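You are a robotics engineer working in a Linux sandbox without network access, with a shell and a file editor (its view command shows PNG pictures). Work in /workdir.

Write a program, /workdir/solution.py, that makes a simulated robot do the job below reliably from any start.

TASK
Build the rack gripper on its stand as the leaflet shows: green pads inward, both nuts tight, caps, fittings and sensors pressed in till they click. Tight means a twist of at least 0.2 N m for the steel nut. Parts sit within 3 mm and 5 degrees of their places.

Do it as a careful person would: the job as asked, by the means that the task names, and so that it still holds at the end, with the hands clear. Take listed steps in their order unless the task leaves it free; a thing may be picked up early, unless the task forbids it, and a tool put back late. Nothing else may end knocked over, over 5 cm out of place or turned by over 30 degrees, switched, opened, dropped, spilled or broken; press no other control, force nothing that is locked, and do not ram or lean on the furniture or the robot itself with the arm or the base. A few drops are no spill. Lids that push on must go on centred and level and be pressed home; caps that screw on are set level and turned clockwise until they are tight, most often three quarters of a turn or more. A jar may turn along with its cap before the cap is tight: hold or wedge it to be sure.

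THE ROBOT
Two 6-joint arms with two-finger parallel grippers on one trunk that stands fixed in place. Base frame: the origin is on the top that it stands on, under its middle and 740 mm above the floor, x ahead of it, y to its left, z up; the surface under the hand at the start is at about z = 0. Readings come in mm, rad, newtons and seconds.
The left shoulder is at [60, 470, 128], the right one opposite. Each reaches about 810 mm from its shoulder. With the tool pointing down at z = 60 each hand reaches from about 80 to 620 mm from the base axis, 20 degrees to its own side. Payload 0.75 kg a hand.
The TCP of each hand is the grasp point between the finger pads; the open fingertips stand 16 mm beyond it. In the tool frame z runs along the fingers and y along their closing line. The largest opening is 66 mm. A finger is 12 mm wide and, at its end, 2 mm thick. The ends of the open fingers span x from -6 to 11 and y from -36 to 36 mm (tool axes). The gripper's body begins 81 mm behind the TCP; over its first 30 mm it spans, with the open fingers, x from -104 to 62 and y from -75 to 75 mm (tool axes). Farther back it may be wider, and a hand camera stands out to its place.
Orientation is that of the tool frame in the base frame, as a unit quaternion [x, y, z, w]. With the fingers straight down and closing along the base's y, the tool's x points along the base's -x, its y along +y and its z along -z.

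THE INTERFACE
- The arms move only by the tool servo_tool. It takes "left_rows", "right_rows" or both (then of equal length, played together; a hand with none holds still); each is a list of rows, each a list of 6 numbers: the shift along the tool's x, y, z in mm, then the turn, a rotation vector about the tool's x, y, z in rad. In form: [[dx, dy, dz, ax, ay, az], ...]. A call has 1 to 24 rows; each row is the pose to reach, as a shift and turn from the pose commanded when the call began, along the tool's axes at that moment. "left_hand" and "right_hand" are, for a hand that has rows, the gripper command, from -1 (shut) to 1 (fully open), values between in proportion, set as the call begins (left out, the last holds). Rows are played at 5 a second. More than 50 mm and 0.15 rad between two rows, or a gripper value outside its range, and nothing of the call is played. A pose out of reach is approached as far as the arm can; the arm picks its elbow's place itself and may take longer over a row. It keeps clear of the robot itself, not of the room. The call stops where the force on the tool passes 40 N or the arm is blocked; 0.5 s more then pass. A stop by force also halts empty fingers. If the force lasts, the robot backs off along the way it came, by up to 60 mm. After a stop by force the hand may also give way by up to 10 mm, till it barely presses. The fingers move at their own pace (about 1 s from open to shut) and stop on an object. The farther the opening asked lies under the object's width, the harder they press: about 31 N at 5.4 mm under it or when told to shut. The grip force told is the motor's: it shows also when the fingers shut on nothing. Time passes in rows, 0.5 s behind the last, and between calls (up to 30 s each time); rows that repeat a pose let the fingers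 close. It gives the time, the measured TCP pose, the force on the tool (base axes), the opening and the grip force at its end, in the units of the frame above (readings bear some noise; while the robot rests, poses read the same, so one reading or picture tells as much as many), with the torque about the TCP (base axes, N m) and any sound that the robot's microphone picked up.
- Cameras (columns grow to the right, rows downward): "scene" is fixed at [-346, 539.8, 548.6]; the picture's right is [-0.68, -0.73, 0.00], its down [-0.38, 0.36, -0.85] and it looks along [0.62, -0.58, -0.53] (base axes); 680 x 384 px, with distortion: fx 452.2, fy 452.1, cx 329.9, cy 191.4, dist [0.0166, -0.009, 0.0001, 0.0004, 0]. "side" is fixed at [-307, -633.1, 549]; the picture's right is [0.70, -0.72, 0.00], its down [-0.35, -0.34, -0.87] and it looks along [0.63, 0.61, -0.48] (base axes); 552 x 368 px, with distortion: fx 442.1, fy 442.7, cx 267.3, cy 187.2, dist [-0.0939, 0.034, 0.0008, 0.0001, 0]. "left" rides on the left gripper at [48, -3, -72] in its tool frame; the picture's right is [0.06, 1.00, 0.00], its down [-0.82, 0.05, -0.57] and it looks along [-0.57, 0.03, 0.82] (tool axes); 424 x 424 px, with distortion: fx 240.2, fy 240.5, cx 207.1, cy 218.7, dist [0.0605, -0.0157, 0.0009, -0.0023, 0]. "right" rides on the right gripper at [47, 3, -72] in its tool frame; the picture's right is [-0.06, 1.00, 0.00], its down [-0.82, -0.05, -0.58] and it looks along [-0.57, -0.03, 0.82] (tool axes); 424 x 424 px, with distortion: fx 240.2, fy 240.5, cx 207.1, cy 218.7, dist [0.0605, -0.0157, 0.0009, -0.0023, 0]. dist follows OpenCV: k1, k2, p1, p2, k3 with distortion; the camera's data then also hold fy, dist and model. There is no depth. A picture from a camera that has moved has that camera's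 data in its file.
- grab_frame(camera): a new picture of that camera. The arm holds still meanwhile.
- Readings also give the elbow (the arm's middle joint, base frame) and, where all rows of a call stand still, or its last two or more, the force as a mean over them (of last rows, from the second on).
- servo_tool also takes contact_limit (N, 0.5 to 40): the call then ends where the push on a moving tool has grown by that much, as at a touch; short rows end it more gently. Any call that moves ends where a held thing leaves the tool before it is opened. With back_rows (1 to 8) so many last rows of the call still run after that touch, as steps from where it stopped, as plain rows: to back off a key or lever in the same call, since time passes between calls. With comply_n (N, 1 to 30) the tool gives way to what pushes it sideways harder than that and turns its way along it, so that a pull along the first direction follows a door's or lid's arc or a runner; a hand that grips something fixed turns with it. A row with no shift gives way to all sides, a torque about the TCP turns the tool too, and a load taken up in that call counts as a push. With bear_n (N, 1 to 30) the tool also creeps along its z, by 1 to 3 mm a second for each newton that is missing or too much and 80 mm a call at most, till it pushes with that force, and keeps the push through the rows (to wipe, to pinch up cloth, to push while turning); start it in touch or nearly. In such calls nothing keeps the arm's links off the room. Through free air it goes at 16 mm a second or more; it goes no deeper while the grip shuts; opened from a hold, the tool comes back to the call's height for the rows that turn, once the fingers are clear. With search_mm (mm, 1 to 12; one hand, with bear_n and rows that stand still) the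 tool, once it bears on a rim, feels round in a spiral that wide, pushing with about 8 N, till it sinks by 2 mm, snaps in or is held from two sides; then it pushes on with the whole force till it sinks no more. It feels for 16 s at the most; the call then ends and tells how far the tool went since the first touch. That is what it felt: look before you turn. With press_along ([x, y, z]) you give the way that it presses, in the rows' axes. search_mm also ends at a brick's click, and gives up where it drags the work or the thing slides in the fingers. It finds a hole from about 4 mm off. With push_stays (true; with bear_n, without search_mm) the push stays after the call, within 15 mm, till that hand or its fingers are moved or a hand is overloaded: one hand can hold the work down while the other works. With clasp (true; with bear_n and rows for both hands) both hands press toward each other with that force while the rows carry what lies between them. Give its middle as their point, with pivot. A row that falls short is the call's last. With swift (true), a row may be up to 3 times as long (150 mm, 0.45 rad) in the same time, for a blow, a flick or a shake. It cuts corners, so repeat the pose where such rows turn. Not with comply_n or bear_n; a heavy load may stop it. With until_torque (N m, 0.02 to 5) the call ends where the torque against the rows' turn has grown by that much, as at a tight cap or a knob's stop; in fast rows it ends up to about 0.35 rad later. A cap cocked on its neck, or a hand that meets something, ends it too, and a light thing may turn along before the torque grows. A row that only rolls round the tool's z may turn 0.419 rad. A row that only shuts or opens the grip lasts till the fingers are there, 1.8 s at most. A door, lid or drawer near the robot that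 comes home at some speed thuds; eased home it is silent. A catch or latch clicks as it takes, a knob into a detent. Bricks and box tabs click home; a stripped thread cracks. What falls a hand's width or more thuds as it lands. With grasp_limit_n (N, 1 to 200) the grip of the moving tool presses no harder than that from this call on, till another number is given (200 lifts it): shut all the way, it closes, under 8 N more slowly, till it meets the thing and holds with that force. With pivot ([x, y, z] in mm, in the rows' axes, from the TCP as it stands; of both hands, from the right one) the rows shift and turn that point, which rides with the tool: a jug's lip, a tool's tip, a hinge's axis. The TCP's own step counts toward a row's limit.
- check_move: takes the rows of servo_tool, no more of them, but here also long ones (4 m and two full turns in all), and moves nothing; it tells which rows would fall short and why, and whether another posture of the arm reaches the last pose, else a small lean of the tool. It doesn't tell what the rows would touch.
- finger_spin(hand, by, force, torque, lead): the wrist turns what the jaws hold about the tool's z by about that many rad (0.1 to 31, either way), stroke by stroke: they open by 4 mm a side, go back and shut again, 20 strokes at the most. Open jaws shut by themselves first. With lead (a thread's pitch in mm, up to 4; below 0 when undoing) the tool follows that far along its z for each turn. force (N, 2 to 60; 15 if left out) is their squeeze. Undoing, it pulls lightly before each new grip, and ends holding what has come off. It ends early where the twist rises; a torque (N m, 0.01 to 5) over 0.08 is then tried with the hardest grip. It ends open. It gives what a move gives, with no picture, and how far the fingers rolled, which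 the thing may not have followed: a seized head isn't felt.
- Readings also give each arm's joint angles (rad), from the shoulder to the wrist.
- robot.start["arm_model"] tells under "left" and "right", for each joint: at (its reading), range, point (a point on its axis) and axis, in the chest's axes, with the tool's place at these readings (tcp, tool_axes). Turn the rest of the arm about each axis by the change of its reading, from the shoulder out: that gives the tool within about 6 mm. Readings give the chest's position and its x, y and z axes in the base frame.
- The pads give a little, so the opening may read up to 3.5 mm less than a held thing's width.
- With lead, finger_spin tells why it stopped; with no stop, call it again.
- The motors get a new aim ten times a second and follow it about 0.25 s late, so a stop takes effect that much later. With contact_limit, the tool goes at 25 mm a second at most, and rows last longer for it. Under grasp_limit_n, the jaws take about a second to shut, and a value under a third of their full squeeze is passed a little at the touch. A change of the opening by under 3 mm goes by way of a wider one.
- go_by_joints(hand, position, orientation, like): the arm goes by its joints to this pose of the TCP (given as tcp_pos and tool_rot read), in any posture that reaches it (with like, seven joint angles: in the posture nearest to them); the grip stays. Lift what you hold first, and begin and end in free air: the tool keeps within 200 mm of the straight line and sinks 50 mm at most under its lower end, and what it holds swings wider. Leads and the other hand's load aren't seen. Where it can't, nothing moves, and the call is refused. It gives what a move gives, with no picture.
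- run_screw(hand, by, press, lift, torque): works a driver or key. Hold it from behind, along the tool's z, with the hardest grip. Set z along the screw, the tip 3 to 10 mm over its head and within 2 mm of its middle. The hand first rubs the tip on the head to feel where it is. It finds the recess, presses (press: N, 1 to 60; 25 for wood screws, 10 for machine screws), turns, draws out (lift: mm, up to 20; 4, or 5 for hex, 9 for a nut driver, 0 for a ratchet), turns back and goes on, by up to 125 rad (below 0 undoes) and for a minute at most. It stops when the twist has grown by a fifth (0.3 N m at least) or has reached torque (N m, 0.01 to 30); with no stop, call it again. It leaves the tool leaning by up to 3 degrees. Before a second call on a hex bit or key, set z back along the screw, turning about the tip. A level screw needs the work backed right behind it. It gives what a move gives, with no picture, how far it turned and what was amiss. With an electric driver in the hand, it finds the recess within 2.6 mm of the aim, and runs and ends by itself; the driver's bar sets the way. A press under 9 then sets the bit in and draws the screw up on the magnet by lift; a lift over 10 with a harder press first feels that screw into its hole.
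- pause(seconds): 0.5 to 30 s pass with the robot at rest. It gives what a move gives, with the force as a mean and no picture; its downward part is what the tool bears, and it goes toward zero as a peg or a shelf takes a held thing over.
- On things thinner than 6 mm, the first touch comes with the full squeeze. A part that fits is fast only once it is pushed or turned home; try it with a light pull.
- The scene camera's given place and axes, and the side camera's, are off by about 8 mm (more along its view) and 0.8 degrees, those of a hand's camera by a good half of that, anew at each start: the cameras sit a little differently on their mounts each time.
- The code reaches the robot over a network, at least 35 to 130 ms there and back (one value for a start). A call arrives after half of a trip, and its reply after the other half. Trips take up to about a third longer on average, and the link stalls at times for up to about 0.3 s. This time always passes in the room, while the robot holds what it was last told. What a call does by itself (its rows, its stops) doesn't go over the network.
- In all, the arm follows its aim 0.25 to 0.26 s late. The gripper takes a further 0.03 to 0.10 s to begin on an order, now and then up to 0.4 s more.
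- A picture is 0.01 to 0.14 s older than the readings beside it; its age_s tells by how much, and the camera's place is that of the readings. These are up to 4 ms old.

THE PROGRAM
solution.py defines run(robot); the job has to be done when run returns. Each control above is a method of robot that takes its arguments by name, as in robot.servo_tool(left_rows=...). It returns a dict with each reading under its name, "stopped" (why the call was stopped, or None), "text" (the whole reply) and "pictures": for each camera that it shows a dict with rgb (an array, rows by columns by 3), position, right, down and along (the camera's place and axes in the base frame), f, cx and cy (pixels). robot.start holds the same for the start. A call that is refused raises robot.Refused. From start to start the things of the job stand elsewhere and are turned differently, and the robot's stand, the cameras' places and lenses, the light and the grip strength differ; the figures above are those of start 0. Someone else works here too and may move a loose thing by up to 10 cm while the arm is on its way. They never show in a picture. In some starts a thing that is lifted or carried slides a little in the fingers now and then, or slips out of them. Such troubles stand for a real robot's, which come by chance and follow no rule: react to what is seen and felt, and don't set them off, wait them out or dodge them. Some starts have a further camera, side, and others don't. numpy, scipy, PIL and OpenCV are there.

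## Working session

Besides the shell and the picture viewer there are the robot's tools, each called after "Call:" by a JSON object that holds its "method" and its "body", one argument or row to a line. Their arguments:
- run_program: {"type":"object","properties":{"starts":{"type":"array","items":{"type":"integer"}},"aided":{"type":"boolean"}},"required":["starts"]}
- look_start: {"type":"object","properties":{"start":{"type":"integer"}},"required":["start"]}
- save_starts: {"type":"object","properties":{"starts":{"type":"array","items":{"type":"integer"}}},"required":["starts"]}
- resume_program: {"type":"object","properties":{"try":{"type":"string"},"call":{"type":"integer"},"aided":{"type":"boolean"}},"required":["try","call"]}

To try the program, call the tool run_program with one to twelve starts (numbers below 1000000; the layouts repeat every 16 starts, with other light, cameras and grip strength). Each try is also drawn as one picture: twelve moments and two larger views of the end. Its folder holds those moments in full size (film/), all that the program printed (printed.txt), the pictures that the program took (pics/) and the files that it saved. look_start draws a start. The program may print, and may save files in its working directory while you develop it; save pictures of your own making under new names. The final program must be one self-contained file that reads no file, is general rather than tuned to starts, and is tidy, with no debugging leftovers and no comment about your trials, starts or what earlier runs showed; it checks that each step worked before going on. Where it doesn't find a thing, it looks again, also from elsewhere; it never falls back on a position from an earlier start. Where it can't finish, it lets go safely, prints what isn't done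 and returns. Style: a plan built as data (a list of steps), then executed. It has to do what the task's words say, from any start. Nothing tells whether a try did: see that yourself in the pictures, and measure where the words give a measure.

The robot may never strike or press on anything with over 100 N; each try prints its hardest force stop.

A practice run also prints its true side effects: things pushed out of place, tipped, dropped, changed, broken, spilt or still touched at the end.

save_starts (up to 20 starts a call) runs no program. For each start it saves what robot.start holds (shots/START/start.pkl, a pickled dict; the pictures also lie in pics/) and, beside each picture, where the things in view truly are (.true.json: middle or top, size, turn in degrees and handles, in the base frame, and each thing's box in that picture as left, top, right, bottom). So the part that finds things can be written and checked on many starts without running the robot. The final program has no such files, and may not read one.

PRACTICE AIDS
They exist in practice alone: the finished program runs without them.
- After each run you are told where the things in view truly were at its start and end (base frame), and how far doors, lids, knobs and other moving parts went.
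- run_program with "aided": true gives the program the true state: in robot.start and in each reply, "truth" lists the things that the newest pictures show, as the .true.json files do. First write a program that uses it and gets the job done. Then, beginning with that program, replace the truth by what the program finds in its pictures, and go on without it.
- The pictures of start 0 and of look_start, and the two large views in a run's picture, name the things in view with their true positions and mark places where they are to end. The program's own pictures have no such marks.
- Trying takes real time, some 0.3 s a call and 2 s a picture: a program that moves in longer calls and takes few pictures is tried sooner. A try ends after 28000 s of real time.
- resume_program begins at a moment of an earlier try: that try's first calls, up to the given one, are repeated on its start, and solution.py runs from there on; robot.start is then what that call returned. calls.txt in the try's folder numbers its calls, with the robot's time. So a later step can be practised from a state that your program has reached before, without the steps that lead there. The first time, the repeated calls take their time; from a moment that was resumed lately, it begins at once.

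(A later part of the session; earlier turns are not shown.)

```bash
cd /workdir/dev; cat arm.py calib.py room.py
```

```text
# ---------------------------------------------------------------- arms

DOWN = np.diag([-1.0, 1.0, -1.0])
JOINT_LOW = np.array([-2.9, -1.7, 0.2, -2.8, 0.3, -2.95])
JOINT_HIGH = np.array([2.9, 1.17, 2.95, 2.8, 2.12, 2.95])
FRICTION_LAG = np.array([3.0, 18.0, 10.0, 4.5, 6.0, 4.5]) * 1e-3
LEAST_STEP = np.array([3.0, 12.0, 6.0, 0.0, 0.0, 4.0]) * 1e-3
HAND_LENGTH = 199.8
PAD = np.array([3.0, 0.0, 11.0])


class Trouble(Exception):
    """A step did not work."""


def tool_down(yaw=0.0, lean=0.0):
    """The tool's rotation with its camera looking toward yaw and its fingers leaning that way."""
    return about("z", yaw) @ about("y", -lean) @ DOWN


def in_range(q):
    return np.clip(q, JOINT_LOW - 0.04, JOINT_HIGH + 0.04)


class Arm:
    """One arm: its joints as read and as commanded, and the corrections that give its true pose."""

    def __init__(self, robot, side, sounds):
        self.robot, self.side = robot, side
        self.shoulder = np.array([60.0, 470.0 if side == "left" else -470.0, 128.0])
        self.base, self.offsets = pose(self.shoulder), np.zeros(6)
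        self.sounds, self.adrift = sounds, True
        self.read(robot.start)
        self.aim = self.joints.copy()
        self.mount = inverse(self.read_pose(self.joints)) @ camera_frame(robot.start["pictures"][side])
        self.sag, self.parked = np.array([0, 10.5, 6, 0, 1, 0]) * 1e-3, False
        self.load = self.grip = None

    @staticmethod
    def links(q):
        """The frames of the upper arm, the forearm, the wrist and the tool, from the shoulder."""
        upper = pose(rotation=turn([0, 0, q[0]]) @ turn([0, q[1], 0]))
        fore = upper @ pose((60, 0, 300), turn([0, q[2], 0]))
        wrist = fore @ pose((0, 0, 300), turn([0, 0, q[3]]) @ turn([0, q[4], 0]))
        return upper, fore, wrist, wrist @ pose((0, 0, HAND_LENGTH), turn([0, 0, q[5]]))

    @staticmethod
    def joints_for(frame):
        """The joint angles for a tool frame given from the shoulder; the arm is straight if it is too far."""
        wrist = frame[:3, 3] - HAND_LENGTH * frame[:3, 2]
        far, upper = norm(wrist), np.hypot(60, 300)
        azimuth, slope = np.arctan2(wrist[1], wrist[0]), np.arctan2(np.hypot(*wrist[:2]), wrist[2])
        raised = slope - np.arccos(np.clip((upper ** 2 + far ** 2 - 300 ** 2) / (2 * upper * far), -1, 1)) - np.arctan2(60, 300)
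        fore = slope + np.arccos(np.clip((300 ** 2 + far ** 2 - upper ** 2) / (600 * far), -1, 1))
        rest = (turn([0, 0, azimuth]) @ turn([0, fore, 0])).T @ frame[:3, :3]
        return np.array([azimuth, raised, fore - raised, np.arctan2(rest[1, 2], rest[0, 2]),
                         np.arccos(np.clip(rest[2, 2], -1, 1)), np.arctan2(rest[2, 1], -rest[2, 0])])

    def read_pose(self, q):
        return pose(self.shoulder) @ self.links(q)[3]

    def read_joints(self, frame):
        return self.joints_for(pose(-self.shoulder) @ frame)

    def tool(self, q=None):
        return self.base @ self.links((self.joints if q is None else q) + self.offsets)[3]

    def solve(self, frame):
        return self.joints_for(inverse(self.base) @ frame) - self.offsets

    def reaches(self, frame, least_bend=0.42):
        q = self.solve(frame)
        return bool((q > JOINT_LOW).all() and (q < JOINT_HIGH).all() and q[2] + self.offsets[2] > least_bend)

    def drawn_in(self, frame):
        """The frame moved toward the shoulder as far as the arm needs to reach it."""
        wrist = frame[:3, 3] - HAND_LENGTH * frame[:3, 2] - self.shoulder
        spare = np.sqrt(max(585 ** 2 - wrist[2] ** 2, 100 ** 2)) / norm(wrist[:2])
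        return pose(np.r_[wrist[:2] * min(spare - 1, 0), 0]) @ frame

    def twists(self, q):
        """How each joint moves the tool, as columns of shift at the origin and turn."""
        upper, fore, wrist, tool = (self.base @ link for link in self.links(q + self.offsets))
        axes = np.array([self.base[:3, 2], upper[:3, 1], fore[:3, 1], fore[:3, 2], wrist[:3, 1], tool[:3, 2]])
        points = np.array([link[:3, 3] for link in (upper, upper, fore, fore, wrist, tool)])
        return np.c_[np.cross(points, axes), axes].T

    def read(self, reply):
        value = lambda name: reply[f"{self.side}_{name}"]
        self.joints = self.read_joints(pose(value("tcp_pos"), Rotation.from_quat(value("tool_rot")).as_matrix()))
        self.force, self.torque = np.array(value("ft_force")), np.array(value("ft_torque"))
        self.opening, self.reply = value("grip_width"), reply
        self.sounds += re.findall("snap|click|pop", " ".join(re.findall("heard:.*", reply["text"])))

    def as_steps(self, rows):
        origin = self.read_pose(self.aim)
        return np.array([difference(origin, self.read_pose(q)) for q in rows])

    def allows(self, corners):
        """Asks the robot whether the arm can go through these joint angles without meeting it or a joint's end."""
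        rows = self.rows([self.aim] + corners, 40)
        steps = self.as_steps([rows[k] for k in np.linspace(len(rows) - 1, 0, min(len(rows), 24)).astype(int)[::-1]])
        for before, step in zip(steps, steps[1:]):
            if norm(step[3:] - before[3:]) > np.pi:
                step[3:] *= 1 - 2 * np.pi / norm(step[3:])
        try:
            text = self.robot.check_move(**{self.side + "_rows": steps.tolist()})["text"]
        except self.robot.Refused:
            return True
        if "fall short" in text: say('   BARRED', self.side, self.tool(corners[-1])[:3, 3], text[:150], text[-100:])
        return "fall short" not in text

    def holds_load(self):
        return self.grip.fits(self.opening)

    def play(self, rows, opening=None, **options):
        """Plays rows of joint angles; tells whether all of them were reached."""
        if opening is not None:
            options[self.side + "_hand"] = float(np.clip(2 * opening / FULL_OPENING - 1, -1, 1))
        for batch in (rows[k:k + 24] for k in range(0, len(rows), 24)):
            self.read(self.robot.servo_tool(**{self.side + "_rows": self.as_steps(batch).tolist()}, **options))
            self.aim = np.array(batch[-1])
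            stopped = bool(self.reply["stopped"]) or "out of reach" in self.reply["text"]
            if stopped or "bear_n" in options:
                self.aim, self.adrift = self.joints.copy(), True
            if self.load and not self.holds_load():
                raise Trouble(f"the {self.load.kind.name} slipped out of the hand")
            if stopped:
                return False
        return True

    def relaxed(self):
        """The command that just bears the arm's own weight where it is."""
        return self.joints - self.lag(self.joints, 0.1 * np.sign(self.solve(raised(self.tool(), 3)) - self.joints))

    def anchor(self):
        """Sets the commanded pose in absolute terms again, after a call that chose its own."""
        if self.adrift:
            aim = self.relaxed()
            frame = self.read_pose(aim)
            try:
                self.read(self.robot.go_by_joints(hand=self.side, position=frame[:3, 3].tolist(),
                                                  orientation=Rotation.from_matrix(frame[:3, :3]).as_quat().tolist()))
            except self.robot.Refused:
                return
            self.aim, self.adrift = aim, False

    def rows(self, corners, stride):
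        """Rows from the first of these joint angles through the others, each at most a stride long."""
        path = corners[:1]
        for corner in corners[1:]:
            path += list(np.linspace(path[-1], in_range(corner), int(np.abs(corner - path[-1]).max() / 0.04) + 3)[1:])
        frames = [self.read_pose(q) for q in path]
        steps = np.array([difference(a, b) for a, b in zip(frames, frames[1:])])
        lengths = np.maximum(np.linalg.norm(steps[:, :3], axis=1) / stride, np.linalg.norm(steps[:, 3:], axis=1) / 0.14)
        along = np.r_[0, np.cumsum(lengths + 1e-9)]
        marks = np.linspace(0, along[-1], int(np.ceil(along[-1])) + 1)[1:]
        return list(np.array([np.interp(marks, along, column) for column in np.array(path).T]).T)

    def line(self, start, end):
        """Joint angles along the straight way between two tool frames."""
        way = difference(start, end)
        count = int(norm(way[:3]) / 20) + 1
        return [self.solve(self.drawn_in(nudge(start, way * (k + 1) / count))) for k in range(count)]

    def lag(self, q, way):
        """How far the joints trail their command when they move that way: their sag and their friction."""
        return self.sag + np.eye(6)[1] * 7.3e-5 * (60 * np.cos(q[1]) + 300 * np.sin(q[1])) - way * FRICTION_LAG

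    def leading(self, goal, point):
        """The command that brings a point of the tool to its goal against friction; sticky joints are spared small steps."""
        q, lag = self.solve(goal), self.joints - self.aim
        way = q - self.joints
        sliding = np.sign(way) * (lag - self.lag(q, np.sign(way))) < 0.6 * FRICTION_LAG
        spared = np.abs(way) < np.where(sliding, 0.3, 1) * LEAST_STEP
        moves = np.diag([1, 1, 0.3, 50, 50, 50]) @ adjoint(pose(-carry(goal, point))) @ self.twists(q)
        way[~spared] = np.linalg.lstsq(moves[:, ~spared], moves @ way, rcond=None)[0]
        edge = self.lag(q, np.sign(way) * np.minimum(0.6 + np.abs(way) / (8 * FRICTION_LAG), 0.9))
        lag = np.where(way > 0, np.minimum(lag, edge), np.maximum(lag, edge))
        return np.where(spared | (np.abs(way) < 0.001), self.aim, self.joints + way - lag)

    def roll(self, angle, pace=0.4, opening=None, **options):
        """Turns the last joint alone to an angle, by so many rad a row."""
        rows = list(np.linspace(self.aim, np.r_[self.aim[:5], angle], int(abs(angle - self.aim[5]) / pace) + 2)[1:])
        return self.play(rows + rows[-1:], opening, **options)

    def follow(self, legs, opening=None):
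        """Goes along legs, each some joint angles and a stride, with the command leading by the friction; halts between them."""
        here, rows = self.joints, [self.aim]
        for corners, stride in legs:
            aims = rows[-1:]
            for there in corners:
                way = np.clip((there - here) / 0.01, -0.85, 0.85)
                aims += [here - self.lag(here, way), there - self.lag(there, way)]
                here = there
            rows += self.rows(aims, stride) + [in_range(aims[-1])]
        return self.play(rows[1:], opening)

    def rise(self, height):
        self.anchor()
        self.follow([(self.line(self.tool(), raised(self.tool(), height)), 12)])

    def shut(self):
        self.play([self.aim] * 6, 0)

    def release(self, opening):
        self.play([self.aim if self.adrift else self.relaxed()] * 3, opening)

    def rest(self):
        self.read(self.robot.pause(seconds=0.5))

    def picture(self):
        self.rest()
        return self.robot.grab_frame(camera=self.side)["pictures"][self.side]

    def miss(self, goal, point):
        """How far a point of the tool is off its goal, across and in height, and how far the tool is turned off it."""
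        tool = self.tool()
        way = carry(goal, point) - carry(tool, point)
        return np.array([norm(way[:2]), abs(way[2]), np.degrees(norm(turn_vector(goal[:3, :3] @ tool[:3, :3].T)))])

    def step(self, goal, point=PAD, stride=8, **options):
        """One step toward a tool frame; the joints that slide in it show how far they sag."""
        self.anchor()
        before, rows = self.joints, self.rows([self.aim, self.leading(goal, point)], stride)
        done, moved = self.play(rows + rows[-1:], **options), self.joints - before
        surprise = np.clip(self.joints - self.aim - self.lag(self.joints, np.sign(moved)), -FRICTION_LAG, FRICTION_LAG)
        self.sag = self.sag + 0.3 * surprise * (np.abs(moved) > 0.005) * done
        return done

    def settle(self, goal, point=PAD, within=(0.7, 1.5, 0.7), tries=7):
        """Steps toward a tool frame until the miss is within these bounds."""
        for _ in range(tries):
            if (self.miss(goal, point) < within).all() or not self.step(goal, point):
                break
        return self.miss(goal, point)


# ---------------------------------------------------------------- calibration

FINGER_CORNERS = np.array([[8.7, 0, 15.8], [-0.75, -0.1, 15.7], [8.7, 2.5, 15.8], [-0.75, 2.5, 15.7], [-17.3, 7.3, -55.3],
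                           [-23.7, 6.6, -51.5], [22.9, 18.3, -39.8], [20.4, 5.6, -39.5], [28.1, 5, -48.7], [21.5, 6.2, -60.5]])
FINGER_EDGES = (([11.24, 0.03, 16.13], [-1.69, -0.12, 15.81], 0.25, 0.85, 6),
                ([1.05, -0.7, 22.5], [-17.92, 4.56, -29.82], 0.15, 0.95, 22),
                ([-0.78, 2.68, -9.8], [-19.04, 7.77, -60.17], 0.1, 0.9, 12),
                ([9.84, 4.56, 9.7], [17.76, 22.11, -30.18], 0.05, 0.7, 14))
ARM_DOUBT = np.r_[np.radians([3, 2, 2, 3.5, 3.5, 3.5]), [4] * 3, np.radians([0.6] * 3), [4] * 3, np.radians([0.6] * 3)]
JOINT_PLAY = np.array([2.5, 4, 4, 5, 5, 5]) * 1e-3
MATCH_NOISE = spread(0.15, 0.05)


def both_fingers(points, opening):
    return [(points + (0, opening / 2, 0)) * (1, side, 1) for side in BOTH]


class Fingers:
    """The edges of the gripper's fingers, which tell where the camera sits on the hand."""

    def __init__(self, opening):
        points = np.concatenate([np.add(a, np.outer(np.linspace(t0, t1, n), np.subtract(b, a))) for a, b, t0, t1, n in FINGER_EDGES])
        tangents = np.concatenate([[np.subtract(b, a) / norm(np.subtract(b, a))] * n for a, b, _, _, n in FINGER_EDGES])
        self.points, self.tangents = np.concatenate(both_fingers(points, opening)), np.concatenate(both_fingers(tangents, 0))

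    def outline(self, eye):
        return self.points, self.tangents

    def hides(self, points, eye):
        return np.zeros(len(points), bool)


class Shot(View):
    """A picture from a hand, with the fingers masked out."""

    def __init__(self, arm, picture):
        super().__init__(picture)
        self.arm, self.joints, self.opening = arm, arm.joints.copy(), arm.opening
        self.mask_fingers()

    def mask_fingers(self):
        hidden = np.zeros(self.free.shape, np.uint8)
        for corners in both_fingers(FINGER_CORNERS, self.opening):
            cv2.fillConvexPoly(hidden, cv2.convexHull(self.pixels(carry(inverse(self.arm.mount), corners)).round().astype(np.int32)), 1)
        self.free = self.inside & (cv2.dilate(hidden, np.ones((7, 7), np.uint8)) == 0)
        self._responses = None

    def unmask(self):
        self.free, self._responses = self.inside, None

    @property
    def camera(self):
        return self.arm.tool(self.joints) @ self.arm.mount


class Thing:
    """A body whose frame is tracked: in the base frame, or in the tool frame of the arm that carries it."""

    def __init__(self, kind):
        self.kind, self.frame, self.carrier = kind, None, None


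class Tracker:
    """A Kalman filter over the errors of the arms (joint offsets, base, camera mount, play) and the frames of the things."""

    def __init__(self, arms):
        self.columns, self.covariance = {}, np.zeros((0, 0))
        self.play, self.last_joints = {arm: np.zeros(6) for arm in arms}, {arm: arm.joints for arm in arms}
        for arm in arms:
            self._start(arm, np.diag(np.r_[ARM_DOUBT, JOINT_PLAY] ** 2))

    def _start(self, owner, covariance):
        if owner not in self.columns:
            self.columns[owner] = len(self.covariance) + np.arange(len(covariance))
            self.covariance = np.pad(self.covariance, (0, len(covariance)))
        own = self.columns[owner]
        self.covariance[own], self.covariance[:, own] = 0, 0
        self.covariance[np.ix_(own, own)] = covariance

    def put(self, thing, frame, covariance, carrier=None, base=None):
        """Starts to track a thing afresh; its frame may be given from a base, whose errors it then shares."""
        thing.frame, thing.carrier = frame if base is None else base.frame @ frame, carrier
        self._start(thing, covariance)
        if base is not None:
            shared = np.eye(len(self.covariance))
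            shared[np.ix_(self.columns[thing], self.columns[base])] = adjoint(inverse(frame))
            self.covariance = shared @ self.covariance @ shared.T

    def loosen(self, thing, covariance):
        self.covariance[np.ix_(self.columns[thing], self.columns[thing])] += covariance

    def moved(self, arm, pressed):
        """Forgets as much of the play in an arm's joints as its move since the last picture calls for; all of it after a push."""
        kept = 0.93 * np.exp(-norm((arm.joints - self.last_joints[arm]) * (1, 1, 1, 1, 1, 0.3)) / 0.5) * (not pressed)
        offsets, play = self.columns[arm][:6], self.columns[arm][18:]
        self.covariance[play] *= kept
        self.covariance[:, play] *= kept
        self.covariance[play, play] += (1 - kept ** 2) * JOINT_PLAY ** 2
        self.covariance[offsets, offsets] += (1 - kept ** 2) * (0.15 * JOINT_PLAY) ** 2
        arm.offsets = arm.offsets - (1 - kept) * self.play[arm]
        self.play[arm], self.last_joints[arm] = kept * self.play[arm], arm.joints

    def expect(self, shot, thing):
        """The frame in which a picture should show a thing, how that depends on the errors, and its covariance."""
        arm, slopes = shot.arm, np.zeros((6, len(self.covariance)))
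        if thing.carrier is arm:
            seen = inverse(arm.mount) @ thing.frame
            slopes[:, self.columns[arm][12:18]] = -adjoint(inverse(seen))
        else:
            seen, twists = inverse(shot.camera) @ thing.frame, arm.twists(shot.joints)
            slopes[:, self.columns[arm]] = -adjoint(inverse(thing.frame)) @ np.c_[twists, adjoint(arm.base), adjoint(shot.camera), twists]
        if thing in self.columns:
            slopes[:, self.columns[thing]] = np.eye(6)
        return seen, slopes, slopes @ self.covariance @ slopes.T + MATCH_NOISE

    def learn(self, shot, thing, match):
        seen, slopes, covariance = self.expect(shot, thing)
        prior = np.linalg.inv(covariance)
        gain = self.covariance @ slopes.T @ prior
        step = gain @ difference(seen, match.frame)
        self.covariance -= gain @ (covariance - np.linalg.inv(prior + match.information)) @ gain.T
        self.covariance = (self.covariance + self.covariance.T) / 2
        for owner, columns in self.columns.items():
            own = step[columns]
            if owner in self.play:
                owner.offsets, self.play[owner] = owner.offsets + own[:6] + own[18:], self.play[owner] + own[18:]
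                owner.base, owner.mount = nudge(owner.base, own[6:12]), nudge(owner.mount, own[12:18])
            else:
                owner.frame = nudge(owner.frame, own)

    def learn_mount(self, shot):
        """Finds the fingers in a picture, which tells where the camera sits; tells whether that worked."""
        fingers, shape = Thing(None), Fingers(shot.opening)
        fingers.frame, fingers.carrier = np.eye(4), shot.arm
        guess, _, covariance = self.expect(shot, fingers)
        shot.unmask()
        starts = [guess] + [pose(6 * side * way) @ guess for way in np.eye(3) for side in BOTH]
        match = max((shot.match(shape, guess, covariance, (), start, (14, 7, 3, 2), 60) for start in starts), key=lambda m: m.score)
        if match.score > 0.62:
            self.learn(shot, fingers, match)
        shot.mask_fingers()
        return match.score > 0.62


# ---------------------------------------------------------------- room for the hands

MAST_FOOT = Shape([rod(106, 0, 52), rod(80, 52, 115)], step=50)
MAST = Shape([rod(44, 0, 480)], step=50)
ARM_FOOT = Shape([rod(226, 0, 22), rod(125, 22, 85), rod(100, 85, 190), box(-205, -60, -55, 55, 0, 65)], step=50)
LEAFLET = Shape([box(0, 3, -210, 210, 0, 297)], step=12)
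HOLDER = Shape([slab(136, 32, 0, 18)], step=4)
BESIDE_THE_STAND = ((LEAFLET, upright(0, -175, 0, -90) @ pose(rotation=about("y", 30))), (HOLDER, upright(-205, -55)))


class Hull:
    """A body given by the filled cells of a grid."""

    def __init__(self, filled, corner, cell):
        self.corner, self.cell = np.array(corner, float), np.array(cell, float)
        self.low, self.high = self.corner, self.corner + self.cell * filled.shape
        self.gaps = np.float32(distance_transform_edt(~filled, cell)) if filled.any() else np.full(filled.shape, np.inf)

    def gap(self, points):
        cells = np.round((points - self.corner) / self.cell)
        within = cells.clip(0, np.array(self.gaps.shape) - 1)
        return self.gaps[tuple(within.astype(int).T)] + np.linalg.norm((cells - within) * self.cell, axis=1)


def skin(low, high, step):
    """Points on the faces of a box."""
    axes = [np.linspace(a, b, int(np.ceil((b - a) / step)) + 1) for a, b in zip(low, high)]
    points = np.stack(np.meshgrid(*axes), -1).reshape(-1, 3)
    return points[((points == low) | (points == high)).any(1)]


def finger_skin():
    levels = np.array([[16.3, -2, 10, 2.2], [10, -5, 11, 4.5], [-2, -8, 14, 9.5], [-40, -21, 24, 19], [-52, -25, 29, 19], [-81, -25, 29, 19]])
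    rings = []
    for z in np.r_[16.3:-10:-3.5, -14:-82:-7]:
        x0, x1, thick = (np.interp(-z, -levels[:, 0], levels[:, k]) for k in (1, 2, 3))
        inner = np.interp(-z, (-16, 50), (0, 5.5))
        rings.append(skin((x0, inner, z), (x1, max(thick, inner), z), 5 if z > -10 else 10))
    return np.concatenate(rings)


FINGER_SKIN = finger_skin()
PALM_SKIN = np.concatenate([skin((-25, -75, -112), (25, 75, -72), 13), skin((-104, -28, -135), (-25, 28, -84), 14),
                            skin((30, -15, -100), (62, 15, -62), 11), skin((-36, -36, -235), (36, 36, -112), 24)])


def hand_skin(opening):
    return np.concatenate(both_fingers(FINGER_SKIN, opening) + [PALM_SKIN])


def clearance(points, bodies, enough=30.0):
    """The least distance of the points from the bodies, each a shape and its frame."""
    for shape, frame in bodies:
        local = carry(inverse(frame), points)
        near = local[((local > shape.low - enough) & (local < shape.high + enough)).all(1)]
        if len(near):
            enough = min(enough, shape.gap(near).min())
    return enough


def swept(points, height):
    return np.concatenate([points + (0, 0, z) for z in np.linspace(0, height, int(height // 16) + 2)])


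def sidestep(points, frame, bodies):
    """The tool frame moved a little aside, if the hand's points can then pass up and down with more room."""
    column = swept(carry(raised(frame, 10), points), 110)
    if clearance(column, bodies, 12) == 12:
        return frame
    shifts = [np.zeros(3)] + [about("z", yaw)[0] * 12 for yaw in range(0, 360, 45)]
    return pose(max(shifts, key=lambda shift: clearance(column + shift, bodies, 16) - 0.15 * norm(shift))) @ frame
```

```bash
cd /workdir/dev; cat bench.py seek.py
```

```text
# ---------------------------------------------------------------- the bench

SLID = spread((0.5, 0.1, 4), 0.5)
SWIVELLED = spread((1.5, 0.3, 4), (0.7, 6, 0.7))


def about_pads(held, covariance):
    """A covariance given at the finger pads, as that of a part held in this frame."""
    moves = adjoint(inverse(held) @ pose(PAD))
    return moves @ covariance @ moves.T


def on_table(frame, covariance):
    """A covariance given along the table's axes, as that of a part that rests in this frame."""
    moves = adjoint(pose(rotation=frame[:3, :3].T))
    return moves @ covariance @ moves.T


class Bench:
    """What is known of the table: the arms, the stand, the parts and whatever is in the way."""

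    def __init__(self, robot):
        self.robot, self.sounds = robot, []
        self.arms = [Arm(robot, side, self.sounds) for side in ("left", "right")]
        self.tracker = Tracker(self.arms)
        self.finger_views = {arm: 0 for arm in self.arms}
        self.loose, self.lost, self.misses, self.built, self.done = [], [], [], {}, []
        self.clutter = Hull(np.zeros((1, 1, 1), bool), (0, 0, 0), (1, 1, 1))
        self.trunk = [(MAST_FOOT, pose()), (MAST, pose((5, 0, 110), about("y", -19.8)))]
        self.trunk += [(ARM_FOOT, upright(*arm.shoulder[:2])) for arm in self.arms]

    def resting(self):
        return [thing for thing in self.loose + list(self.built.values()) if thing.carrier is None]

    def bodies(self, without=None):
        beside = [(shape, self.built["stand"].frame @ place) for shape, place in BESIDE_THE_STAND if self.built]
        return self.trunk + beside + [(thing.kind.shape, thing.frame) for thing in self.resting() if thing is not without]

    def set_stand(self, frame):
        self.built["stand"] = Thing(STAND)
        self.tracker.put(self.built["stand"], frame, spread((40, 40, 0.2), (0.05, 0.05, 6)))

    def add(self, kind, frame, doubt):
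        """Starts to track a loose part that was found near a frame."""
        self.loose.append(Thing(kind))
        self.tracker.put(self.loose[-1], frame, on_table(frame, doubt))
        return self.loose[-1]

    def lose(self, part, place):
        """Notes that a part has to be looked for around a place."""
        self.loose.remove(part)
        self.lost.append((part.kind, place))

    def take_back(self, name):
        """Counts a part as not mounted, and the steps on it as not done."""
        del self.built[name]
        self.done = [step for step in self.done if step.name != name]

    def clicked(self):
        return self.sounds[-1:] not in ([], ["pop"])

    def shoot(self, arm, pressed=False):
        shot = Shot(arm, arm.picture())
        self.tracker.moved(arm, pressed)
        if arm.load is None and self.finger_views[arm] < 4:
            self.finger_views[arm] += self.tracker.learn_mount(shot)
        return shot

    def screens(self, shot, thing):
        """The bodies that may hide a thing in a picture, with their frames in the camera."""
        back, held = inverse(shot.camera), shot.arm.load
        place = thing.frame if thing.carrier is None else shot.arm.tool(shot.joints) @ thing.frame
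        near = [(other.kind.shape, back @ other.frame, -0.3) for other in self.resting()
                if other is not thing and norm(other.frame[:2, 3] - place[:2, 3]) < 170]
        return near + ([(held.kind.shape, inverse(shot.arm.mount) @ held.frame, 1.0)] if held not in (None, thing) else [])

    def find(self, shot, thing, slack=0.0):
        seen, _, covariance = self.tracker.expect(shot, thing)
        match = shot.locate(thing.kind.shape, seen, covariance + slack, self.screens(shot, thing), thing.kind.coarse)
        match.score /= thing.kind.share
        return match

    def sight(self, shot, thing, least=0.42, slacks=()):
        """Matches a thing where it is expected, or with a slack if that fits clearly better, and learns from it if it is there."""
        match, needed = self.find(shot, thing), 0.0
        for slack in slacks:
            wider = self.find(shot, thing, slack) if match.score < 0.75 else match
            if wider.score > max(match.score + 0.1, least):
                match, needed = wider, slack
        self.tracker.loosen(thing, needed)
        if match.score < least or match.count < 25:
            return False
        self.tracker.learn(shot, thing, match)
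        return True

    def sight_guides(self, shot, more=None):
        """Matches the large bodies of the work, which tell where the hand is."""
        guides = [self.built[name] for name in ("stand", "housing") if name in self.built]
        return sum(self.sight(shot, thing) for thing in guides + [more] * (more not in guides + [None]))

    def sight_around(self, shot, place, without=None):
        """Matches the loose parts that stand near a place."""
        for part in self.loose:
            if part is not without and norm(part.frame[:2, 3] - place[:2]) < 90:
                self.sight(shot, part, 0.5)

    def sight_load(self, shot):
        """Matches the part in the hand, which may have slid or swivelled in the fingers."""
        arm, part = shot.arm, shot.arm.load
        self.tracker.loosen(part, about_pads(part.frame, spread((0.1, 0.05, 0.15), (0.05, 0.15, 0.05))))
        score = self.find(shot, part).score
        if score < 0.27:
            swivels = [pose(PAD, about("y", angle)) @ pose(-PAD) @ part.frame for angle in range(-84, 85, 12)]
            match = max((shot.locate(part.kind.shape, inverse(arm.mount) @ held, about_pads(held, spread((3, 0.4, 3), (0.5, 5, 0.5))),
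                                     (), part.kind.coarse) for held in swivels), key=lambda match: match.score * match.count ** 0.5)
            say('   swivel', score, match.score, match.count, difference(pose(PAD), arm.mount @ match.frame @ inverse(part.frame) @ pose(PAD)) * (1, 1, 1, 57, 57, 57))
            if match.score > max(score + 0.2, 0.3):
                held = arm.mount @ match.frame
                self.tracker.put(part, held, about_pads(held, spread((1, 0.3, 1), (0.5, 3, 0.5))), carrier=arm)
        return self.sight(shot, part, 0.24, [about_pads(part.frame, slack) for slack in (SLID, SWIVELLED)[part.kind.repeats > 0:]])

    def routes(self, arm, goal):
        """Ways up, across and down to a tool frame, as legs: the lowest that keep clear of everything, then the others."""
        start, goal, bodies = arm.tool(), arm.drawn_in(goal), self.bodies() + [(self.clutter, pose())]
        points, tight = hand_skin(arm.opening)[::2], []
        if arm.load:
            points = np.r_[points, carry(arm.load.frame, arm.load.kind.coarse.points)]
        aside, goal = raised(sidestep(points, start, bodies), 10), sidestep(points, goal, bodies)
        for lift in (0, 25, 50, 80, 120, 160, 200):
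            for detour in (False, True):
                level = max(aside[2, 3], goal[2, 3]) + lift
                corners = [arm.solve(arm.drawn_in(raised(frame, level - frame[2, 3]))) for frame in (aside, goal)]
                if detour:
                    middle = arm.tool(np.mean(corners, 0))
                    middle[:2, 3] += 0.4 * ((250, 0.6 * arm.shoulder[1]) - middle[:2, 3])
                    corners.insert(1, arm.solve(arm.drawn_in(raised(middle, level - middle[2, 3]))))
                path = np.concatenate([np.linspace(a, b, int(np.abs(a - b).max() / 0.05) + 2) for a, b in zip(corners, corners[1:])])
                cloud = np.concatenate([carry(arm.tool(q), points) for q in path])
                room = min(clearance(cloud, bodies, 35), cloud[:, 2].min() - 60)
                legs = [(arm.line(start, aside) + arm.line(aside, arm.tool(corners[0])), 30), (corners[1:], 30 if arm.load else 46),
                        (arm.line(arm.tool(corners[-1]), goal), 30)]
                if room > 28:
                    yield legs
                else:
                    tight.append((-room, legs))
        yield from (legs for _, legs in sorted(tight, key=first))

    def route(self, arm, goal, beyond=()):
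        """The first route that the robot allows, with some joint angles beyond its end, or None."""
        arm.anchor()
        return next((legs for legs in islice(self.routes(arm, goal), 4)
                     if arm.allows([q for corners, _ in legs for q in corners] + list(beyond))), None)

    def permits(self, arm, goal, target):
        self.make_way(arm)
        return self.route(arm, goal, arm.line(goal, target)) is not None

    def room_to_open(self, arm, part):
        """The widest opening with which the hand can let go of a part and rise."""
        for spare in (30, 22, 14):
            fingers = carry(arm.tool(), np.concatenate(both_fingers(FINGER_SKIN, arm.grip.opening(spare))))
            if clearance(swept(fingers + (0, 0, 2), 40), self.bodies(part), 4) > 3.5:
                return arm.grip.opening(spare)
        return arm.grip.opening(8)

    def make_way(self, arm=None):
        """Parks all arms but this one."""
        for other in self.arms:
            if other is not arm and not other.parked:
                self.park(other)

    def travel(self, arm, goal, opening=None):
        self.make_way(arm)
        self.move(arm, goal, opening)

    def move(self, arm, goal, opening=None):
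        legs = self.route(arm, goal) or next(self.routes(arm, goal))
        arm.parked = False
        if not arm.follow(legs, opening):
            raise Trouble(f"the {arm.side} arm was stopped on its way")

    def park(self, arm):
        outward = np.sign(arm.shoulder[1])
        self.move(arm, pose((250, 400 * outward, 270), tool_down(-20 * outward)))
        arm.parked = True


# ---------------------------------------------------------------- seeking parts by their colours

CELL = 2.0
TABLE_AREA = (-170, 770, -590, 530)
TABLE_TINT = np.array([-0.11, 0.09])
COLOURS = {STAND: "plain", HOUSING: "grey", PLATE: "orange", COVER: "black", SENSOR: "yellow", PINION: "yellow",
           CAP: "red", FITTING: "blue", JAW: "plain", NUT: "grey", FINGER: "grey"}
PAINTED_FROM = {SENSOR: 33, FITTING: 21}


def ramp(value, start, end):
    return np.clip((value - start) / (end - start), 0, 1)


class Glance:
    """Which pixels of a picture show the table and which the colours of the parts."""

    def __init__(self, shot):
        self.arm, self.joints, self.focus, self.centre, self.free = shot.arm, shot.joints, shot.focus, shot.centre, shot.free
        logs = np.log(np.maximum(shot.rgb, 0) + 6)
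        tints = np.dstack([logs[..., 0] - logs[..., 1], logs[..., 2] - logs[..., 1], logs.mean(2)])
        bluest = tints[shot.free & (np.abs(tints[..., :2] - TABLE_TINT).max(2) < 0.3) & (tints[..., 2] > 3.7)]
        blueness = bluest[:, 1] - bluest[:, 0]
        table = np.median(bluest[blueness > np.percentile(blueness, 90) - 0.09], 0) if len(bluest) else np.zeros(3)
        red, blue, bright = np.moveaxis(tints - table, 2, 0)
        neutral = ramp(red - blue, 0.06, 0.12) * ramp(red - blue, 0.5, 0.35)
        other = np.maximum(ramp(np.hypot(red, blue), 0.05, 0.09), ramp(bright, -0.7, -0.95))
        self.colours = {name: np.uint8(255 * share) for name, share in {
            "table": 1 - other,
            "other": other,
            "plain": neutral,
            "grey": neutral * ramp(bright, -1.05, -0.8),
            "black": ramp(bright, -0.55, -0.8) * ramp(np.abs(red - blue), 0.6, 0.45),
            "orange": ramp(red, 0.4, 0.55) * ramp(blue, -0.35, -0.55),
            "red": ramp(red, 0.4, 0.7) * ramp(blue + 0.3 * red, -0.15, 0),
            "yellow": ramp(blue, -0.25, -0.45) * ramp(red, 0.65, 0.5) * ramp(red, -0.05, 0.05),
            "blue": ramp(blue - red, 0.15, 0.4),
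            "warm": ramp(red - blue, -0.2, 0.7)}.items()}

    @property
    def camera(self):
        return self.arm.tool(self.joints) @ self.arm.mount


class Floor:
    """A level surface on which parts may rest: its colour, its height and its free cells."""

    def __init__(self, colour="table", height=0, cells=True):
        self.colour, self.height, self.cells = colour, height, cells


class Map:
    """The colours that some pictures show on level planes over the table."""

    def __init__(self, glances):
        self.glances, self.corner, self.layers = glances, np.array(TABLE_AREA[::2], float), {}
        self.size = (int((TABLE_AREA[1] - TABLE_AREA[0]) / CELL), int((TABLE_AREA[3] - TABLE_AREA[2]) / CELL))
        self.x, self.y = np.meshgrid(*(np.float32(low + CELL * np.arange(count)) for low, count in zip(self.corner, self.size)))

    def layer(self, colour, height):
        """The share of the pictures that show a colour at a height, the near and steep ones counting most."""
        if (colour, height) not in self.layers:
            total, weights = np.zeros((2,) + self.x.shape, np.float32)
            for glance in self.glances:
                camera = np.float32(glance.camera)
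                plane = inverse(camera) @ pose((*self.corner, height)) @ np.diag([CELL, CELL, 1, 1])
                lens = np.array([[glance.focus[0], 0, glance.centre[0]], [0, glance.focus[1], glance.centre[1]], [0, 0, 1]])
                share, free = (cv2.warpPerspective(picture, lens @ plane[:3, [0, 1, 3]], self.size, flags=cv2.INTER_LINEAR | cv2.WARP_INVERSE_MAP)
                               for picture in (glance.colours[colour], np.uint8(glance.free)))
                dx, dy, dz = self.x - camera[0, 3], self.y - camera[1, 3], height - camera[2, 3]
                ahead = dx * camera[0, 2] + dy * camera[1, 2] + dz * camera[2, 2] > 0
                weight = free * ahead * (300 * dz / (dx ** 2 + dy ** 2 + dz ** 2 + 100 ** 2)) ** 2
                total, weights = total + weight * share / 255, weights + weight
            self.layers[colour, height] = total / (weights + 0.02)
        return self.layers[colour, height]

    def vacant(self, bodies, margin):
        """The cells that lie clear of these bodies."""
        taken = np.zeros(self.x.shape, np.uint8)
        for shape, frame in bodies:
            for corners in shape.corners():
                cv2.fillConvexPoly(taken, cv2.convexHull(np.int32(np.round((carry(frame, corners)[:, :2] - self.corner) / CELL))), 1)
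        return cv2.distanceTransform(1 - taken, cv2.DIST_L2, 3) > margin / CELL

    def around(self, place, radius):
        return np.hypot(self.x - place[0], self.y - place[1]) < radius

    def over(self, floor, colour, height):
        """A layer at a height over a floor, whose own colour counts as table; where other things stand it counts partly."""
        if (floor, colour, height) not in self.layers:
            taken, shown = np.logical_not(floor.cells), self.layer(colour, height + floor.height)
            if colour != "table":
                shown = np.minimum(shown, 1 - 0.6 * taken)
            else:
                shown = np.maximum(shown + self.layer(floor.colour, height + floor.height) * (floor.colour != "table"), 0.7 * taken)
            self.layers[floor, colour, height] = shown
        return self.layers[floor, colour, height]

    def likeness(self, look, cells, yaw, floor):
        """How well a look suits the pictures over these cells of a floor, turned by a yaw."""
        result = 1.0
        for patches in look.groups:
            score = 0
            for colour, height, points, weight in patches:
                steps = np.round(points @ about("z", yaw)[:2, :2].T / CELL).astype(int) @ (1, self.size[0])
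                score = score + weight * self.over(floor, colour, height).take(cells[:, None] + steps, mode="clip").mean(1)
            result = result * np.clip(score, 0, 1)
        return result

    def seek(self, look, floor, wanted=True, least=0.25):
        """The frames at which a part with some look may rest in the wanted cells of a floor, each with its score, the best first."""
        kind, (colour, height, *_), lift = look.kind, look.groups[0][0], floor.height
        wanted = wanted & floor.cells & (cv2.blur(self.layer(colour, height + lift), (look.reach, look.reach)) > 12 / look.reach ** 2)
        if floor.colour == "table":
            wanted &= cv2.blur(self.layer("table", height), (int(1.5 * kind.shape.high[1]) + 15,) * 2) > 0.15
        if look.repeats:
            wanted[1::2] = wanted[:, 1::2] = False
        cells, yaws = np.flatnonzero(wanted), np.arange(0, 360 / look.repeats, 6) if look.repeats else [0]
        scores = np.array([self.likeness(look, cells, yaw, floor) for yaw in yaws])
        best, places, found = scores.max(0), np.c_[self.x.take(cells), self.y.take(cells)], []
        while len(found) < 4 and best.max(initial=0) > least:
            at = best.argmax()
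            frame = upright(*places[at], lift, yaws[scores[:, at].argmax()]) @ look.rest
            found.append((float(best[at]), frame))
            best[at] = best[kind.shape.gap(carry(inverse(frame), np.c_[places, np.full(len(places), lift + 2)])) < 12] = 0
        return found

    def clutter(self, bodies):
        """Whatever else stands on the table beyond the robot's own place: the room through which no picture shows the table."""
        filled, levels = self.vacant(bodies, 22) & (self.x > 150), []
        for height in range(0, 150, 10):
            filled = filled & (self.layer("other", height) > 0.8)
            filled = cv2.morphologyEx(np.uint8(filled), cv2.MORPH_OPEN, np.ones((5, 5), np.uint8)) > 0
            levels.append(filled[::3, ::3].T)
            del self.layers["other", height]
        return Hull(np.dstack(levels), (*self.corner, 0), (3 * CELL, 3 * CELL, 10))


def thinned(points, count):
    return points[np.random.default_rng(0).permutation(len(points))[:count]]


def disc(x, y, radius):
    points = np.mgrid[-radius:radius + 1, -radius:radius + 1].reshape(2, -1).T
    return thinned(points[np.linalg.norm(points, axis=1) <= radius], 50) + (x, y)


@cache
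def filling(kind, lowest=0):
    """Points spread through a part, from a height on."""
    points = np.random.default_rng(0).uniform(kind.shape.low, kind.shape.high, (12000, 3))
    return points[kind.shape.holds(points) & (points[:, 2] > lowest)]


class Upright:
    """How a part shows on level planes: groups of patches that all have to be seen, its top faces and the table around."""

    def __init__(self, kind):
        anchor = kind.grips[0].pinch * (1, 1, 0) if kind.grips else np.zeros(3)
        self.kind, self.rest, self.repeats, self.reach, shape = kind, pose(-anchor), kind.repeats, 9, kind.shape
        points = np.mgrid[shape.low[0] - 14:shape.high[0] + 14, shape.low[1] - 14:shape.high[1] + 14].reshape(2, -1).T
        levels = np.unique(np.r_[shape.boxes[:, 5], shape.rods[:, 4]])
        gaps = np.array([shape.gap(np.c_[points, np.full(len(points), level - 0.01)]) for level in levels])
        tops, away, points = np.max((gaps == 0) * levels[:, None], 0), gaps.min(0), points - anchor[:2]
        levels = [level for level in levels if (tops == level).sum() > 0.12 * (tops > 0).sum()] if kind.repeats else levels[-1:]
        self.groups = [[(COLOURS[kind], round(level), thinned(points[tops == level], 80), 1 / len(levels)) for level in levels],
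                       [("table", round(levels[0]), thinned(points[(away > 3) & (away < 11)], 120), 1.1)]]
        if kind is HOUSING:
            ports = {side: np.concatenate([disc(70 * k, 42 * side, 12) for k in BOTH]) for side in BOTH}
            self.groups.append([("other", 13, ports[1], 0.3)] + [("warm", 13, ports[side], 6 * side) for side in BOTH])


class Fallen:
    """How a part shows in another rest: its colour where it is painted, no table within it, and the table around."""

    def __init__(self, kind, rest):
        self.kind, self.rest, self.repeats, self.reach = kind, rest, int(tilt_of(rest) < 170), 21
        body, painted = carry(rest, filling(kind)), carry(rest, filling(kind, PAINTED_FROM.get(kind, 0)))
        points = np.mgrid[-75:75:2, -45:45:2].reshape(2, -1).T
        away = np.linalg.norm(points[:, None] - body[None, :500, :2], axis=2).min(1)
        height = round(body[:, 2].mean())
        self.groups = [[(COLOURS[kind], round(painted[:, 2].mean()), painted[:80, :2], 1.15)],
                       [("other", height, body[:80, :2], 1.05)],
                       [("table", height, thinned(points[(away > 5) & (away < 13)], 120), 1.1)]]


LOOKS = {kind: [Upright(kind)] + [Fallen(kind, rest) for rest in kind.rests[1:]] for kind in COLOURS}
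```

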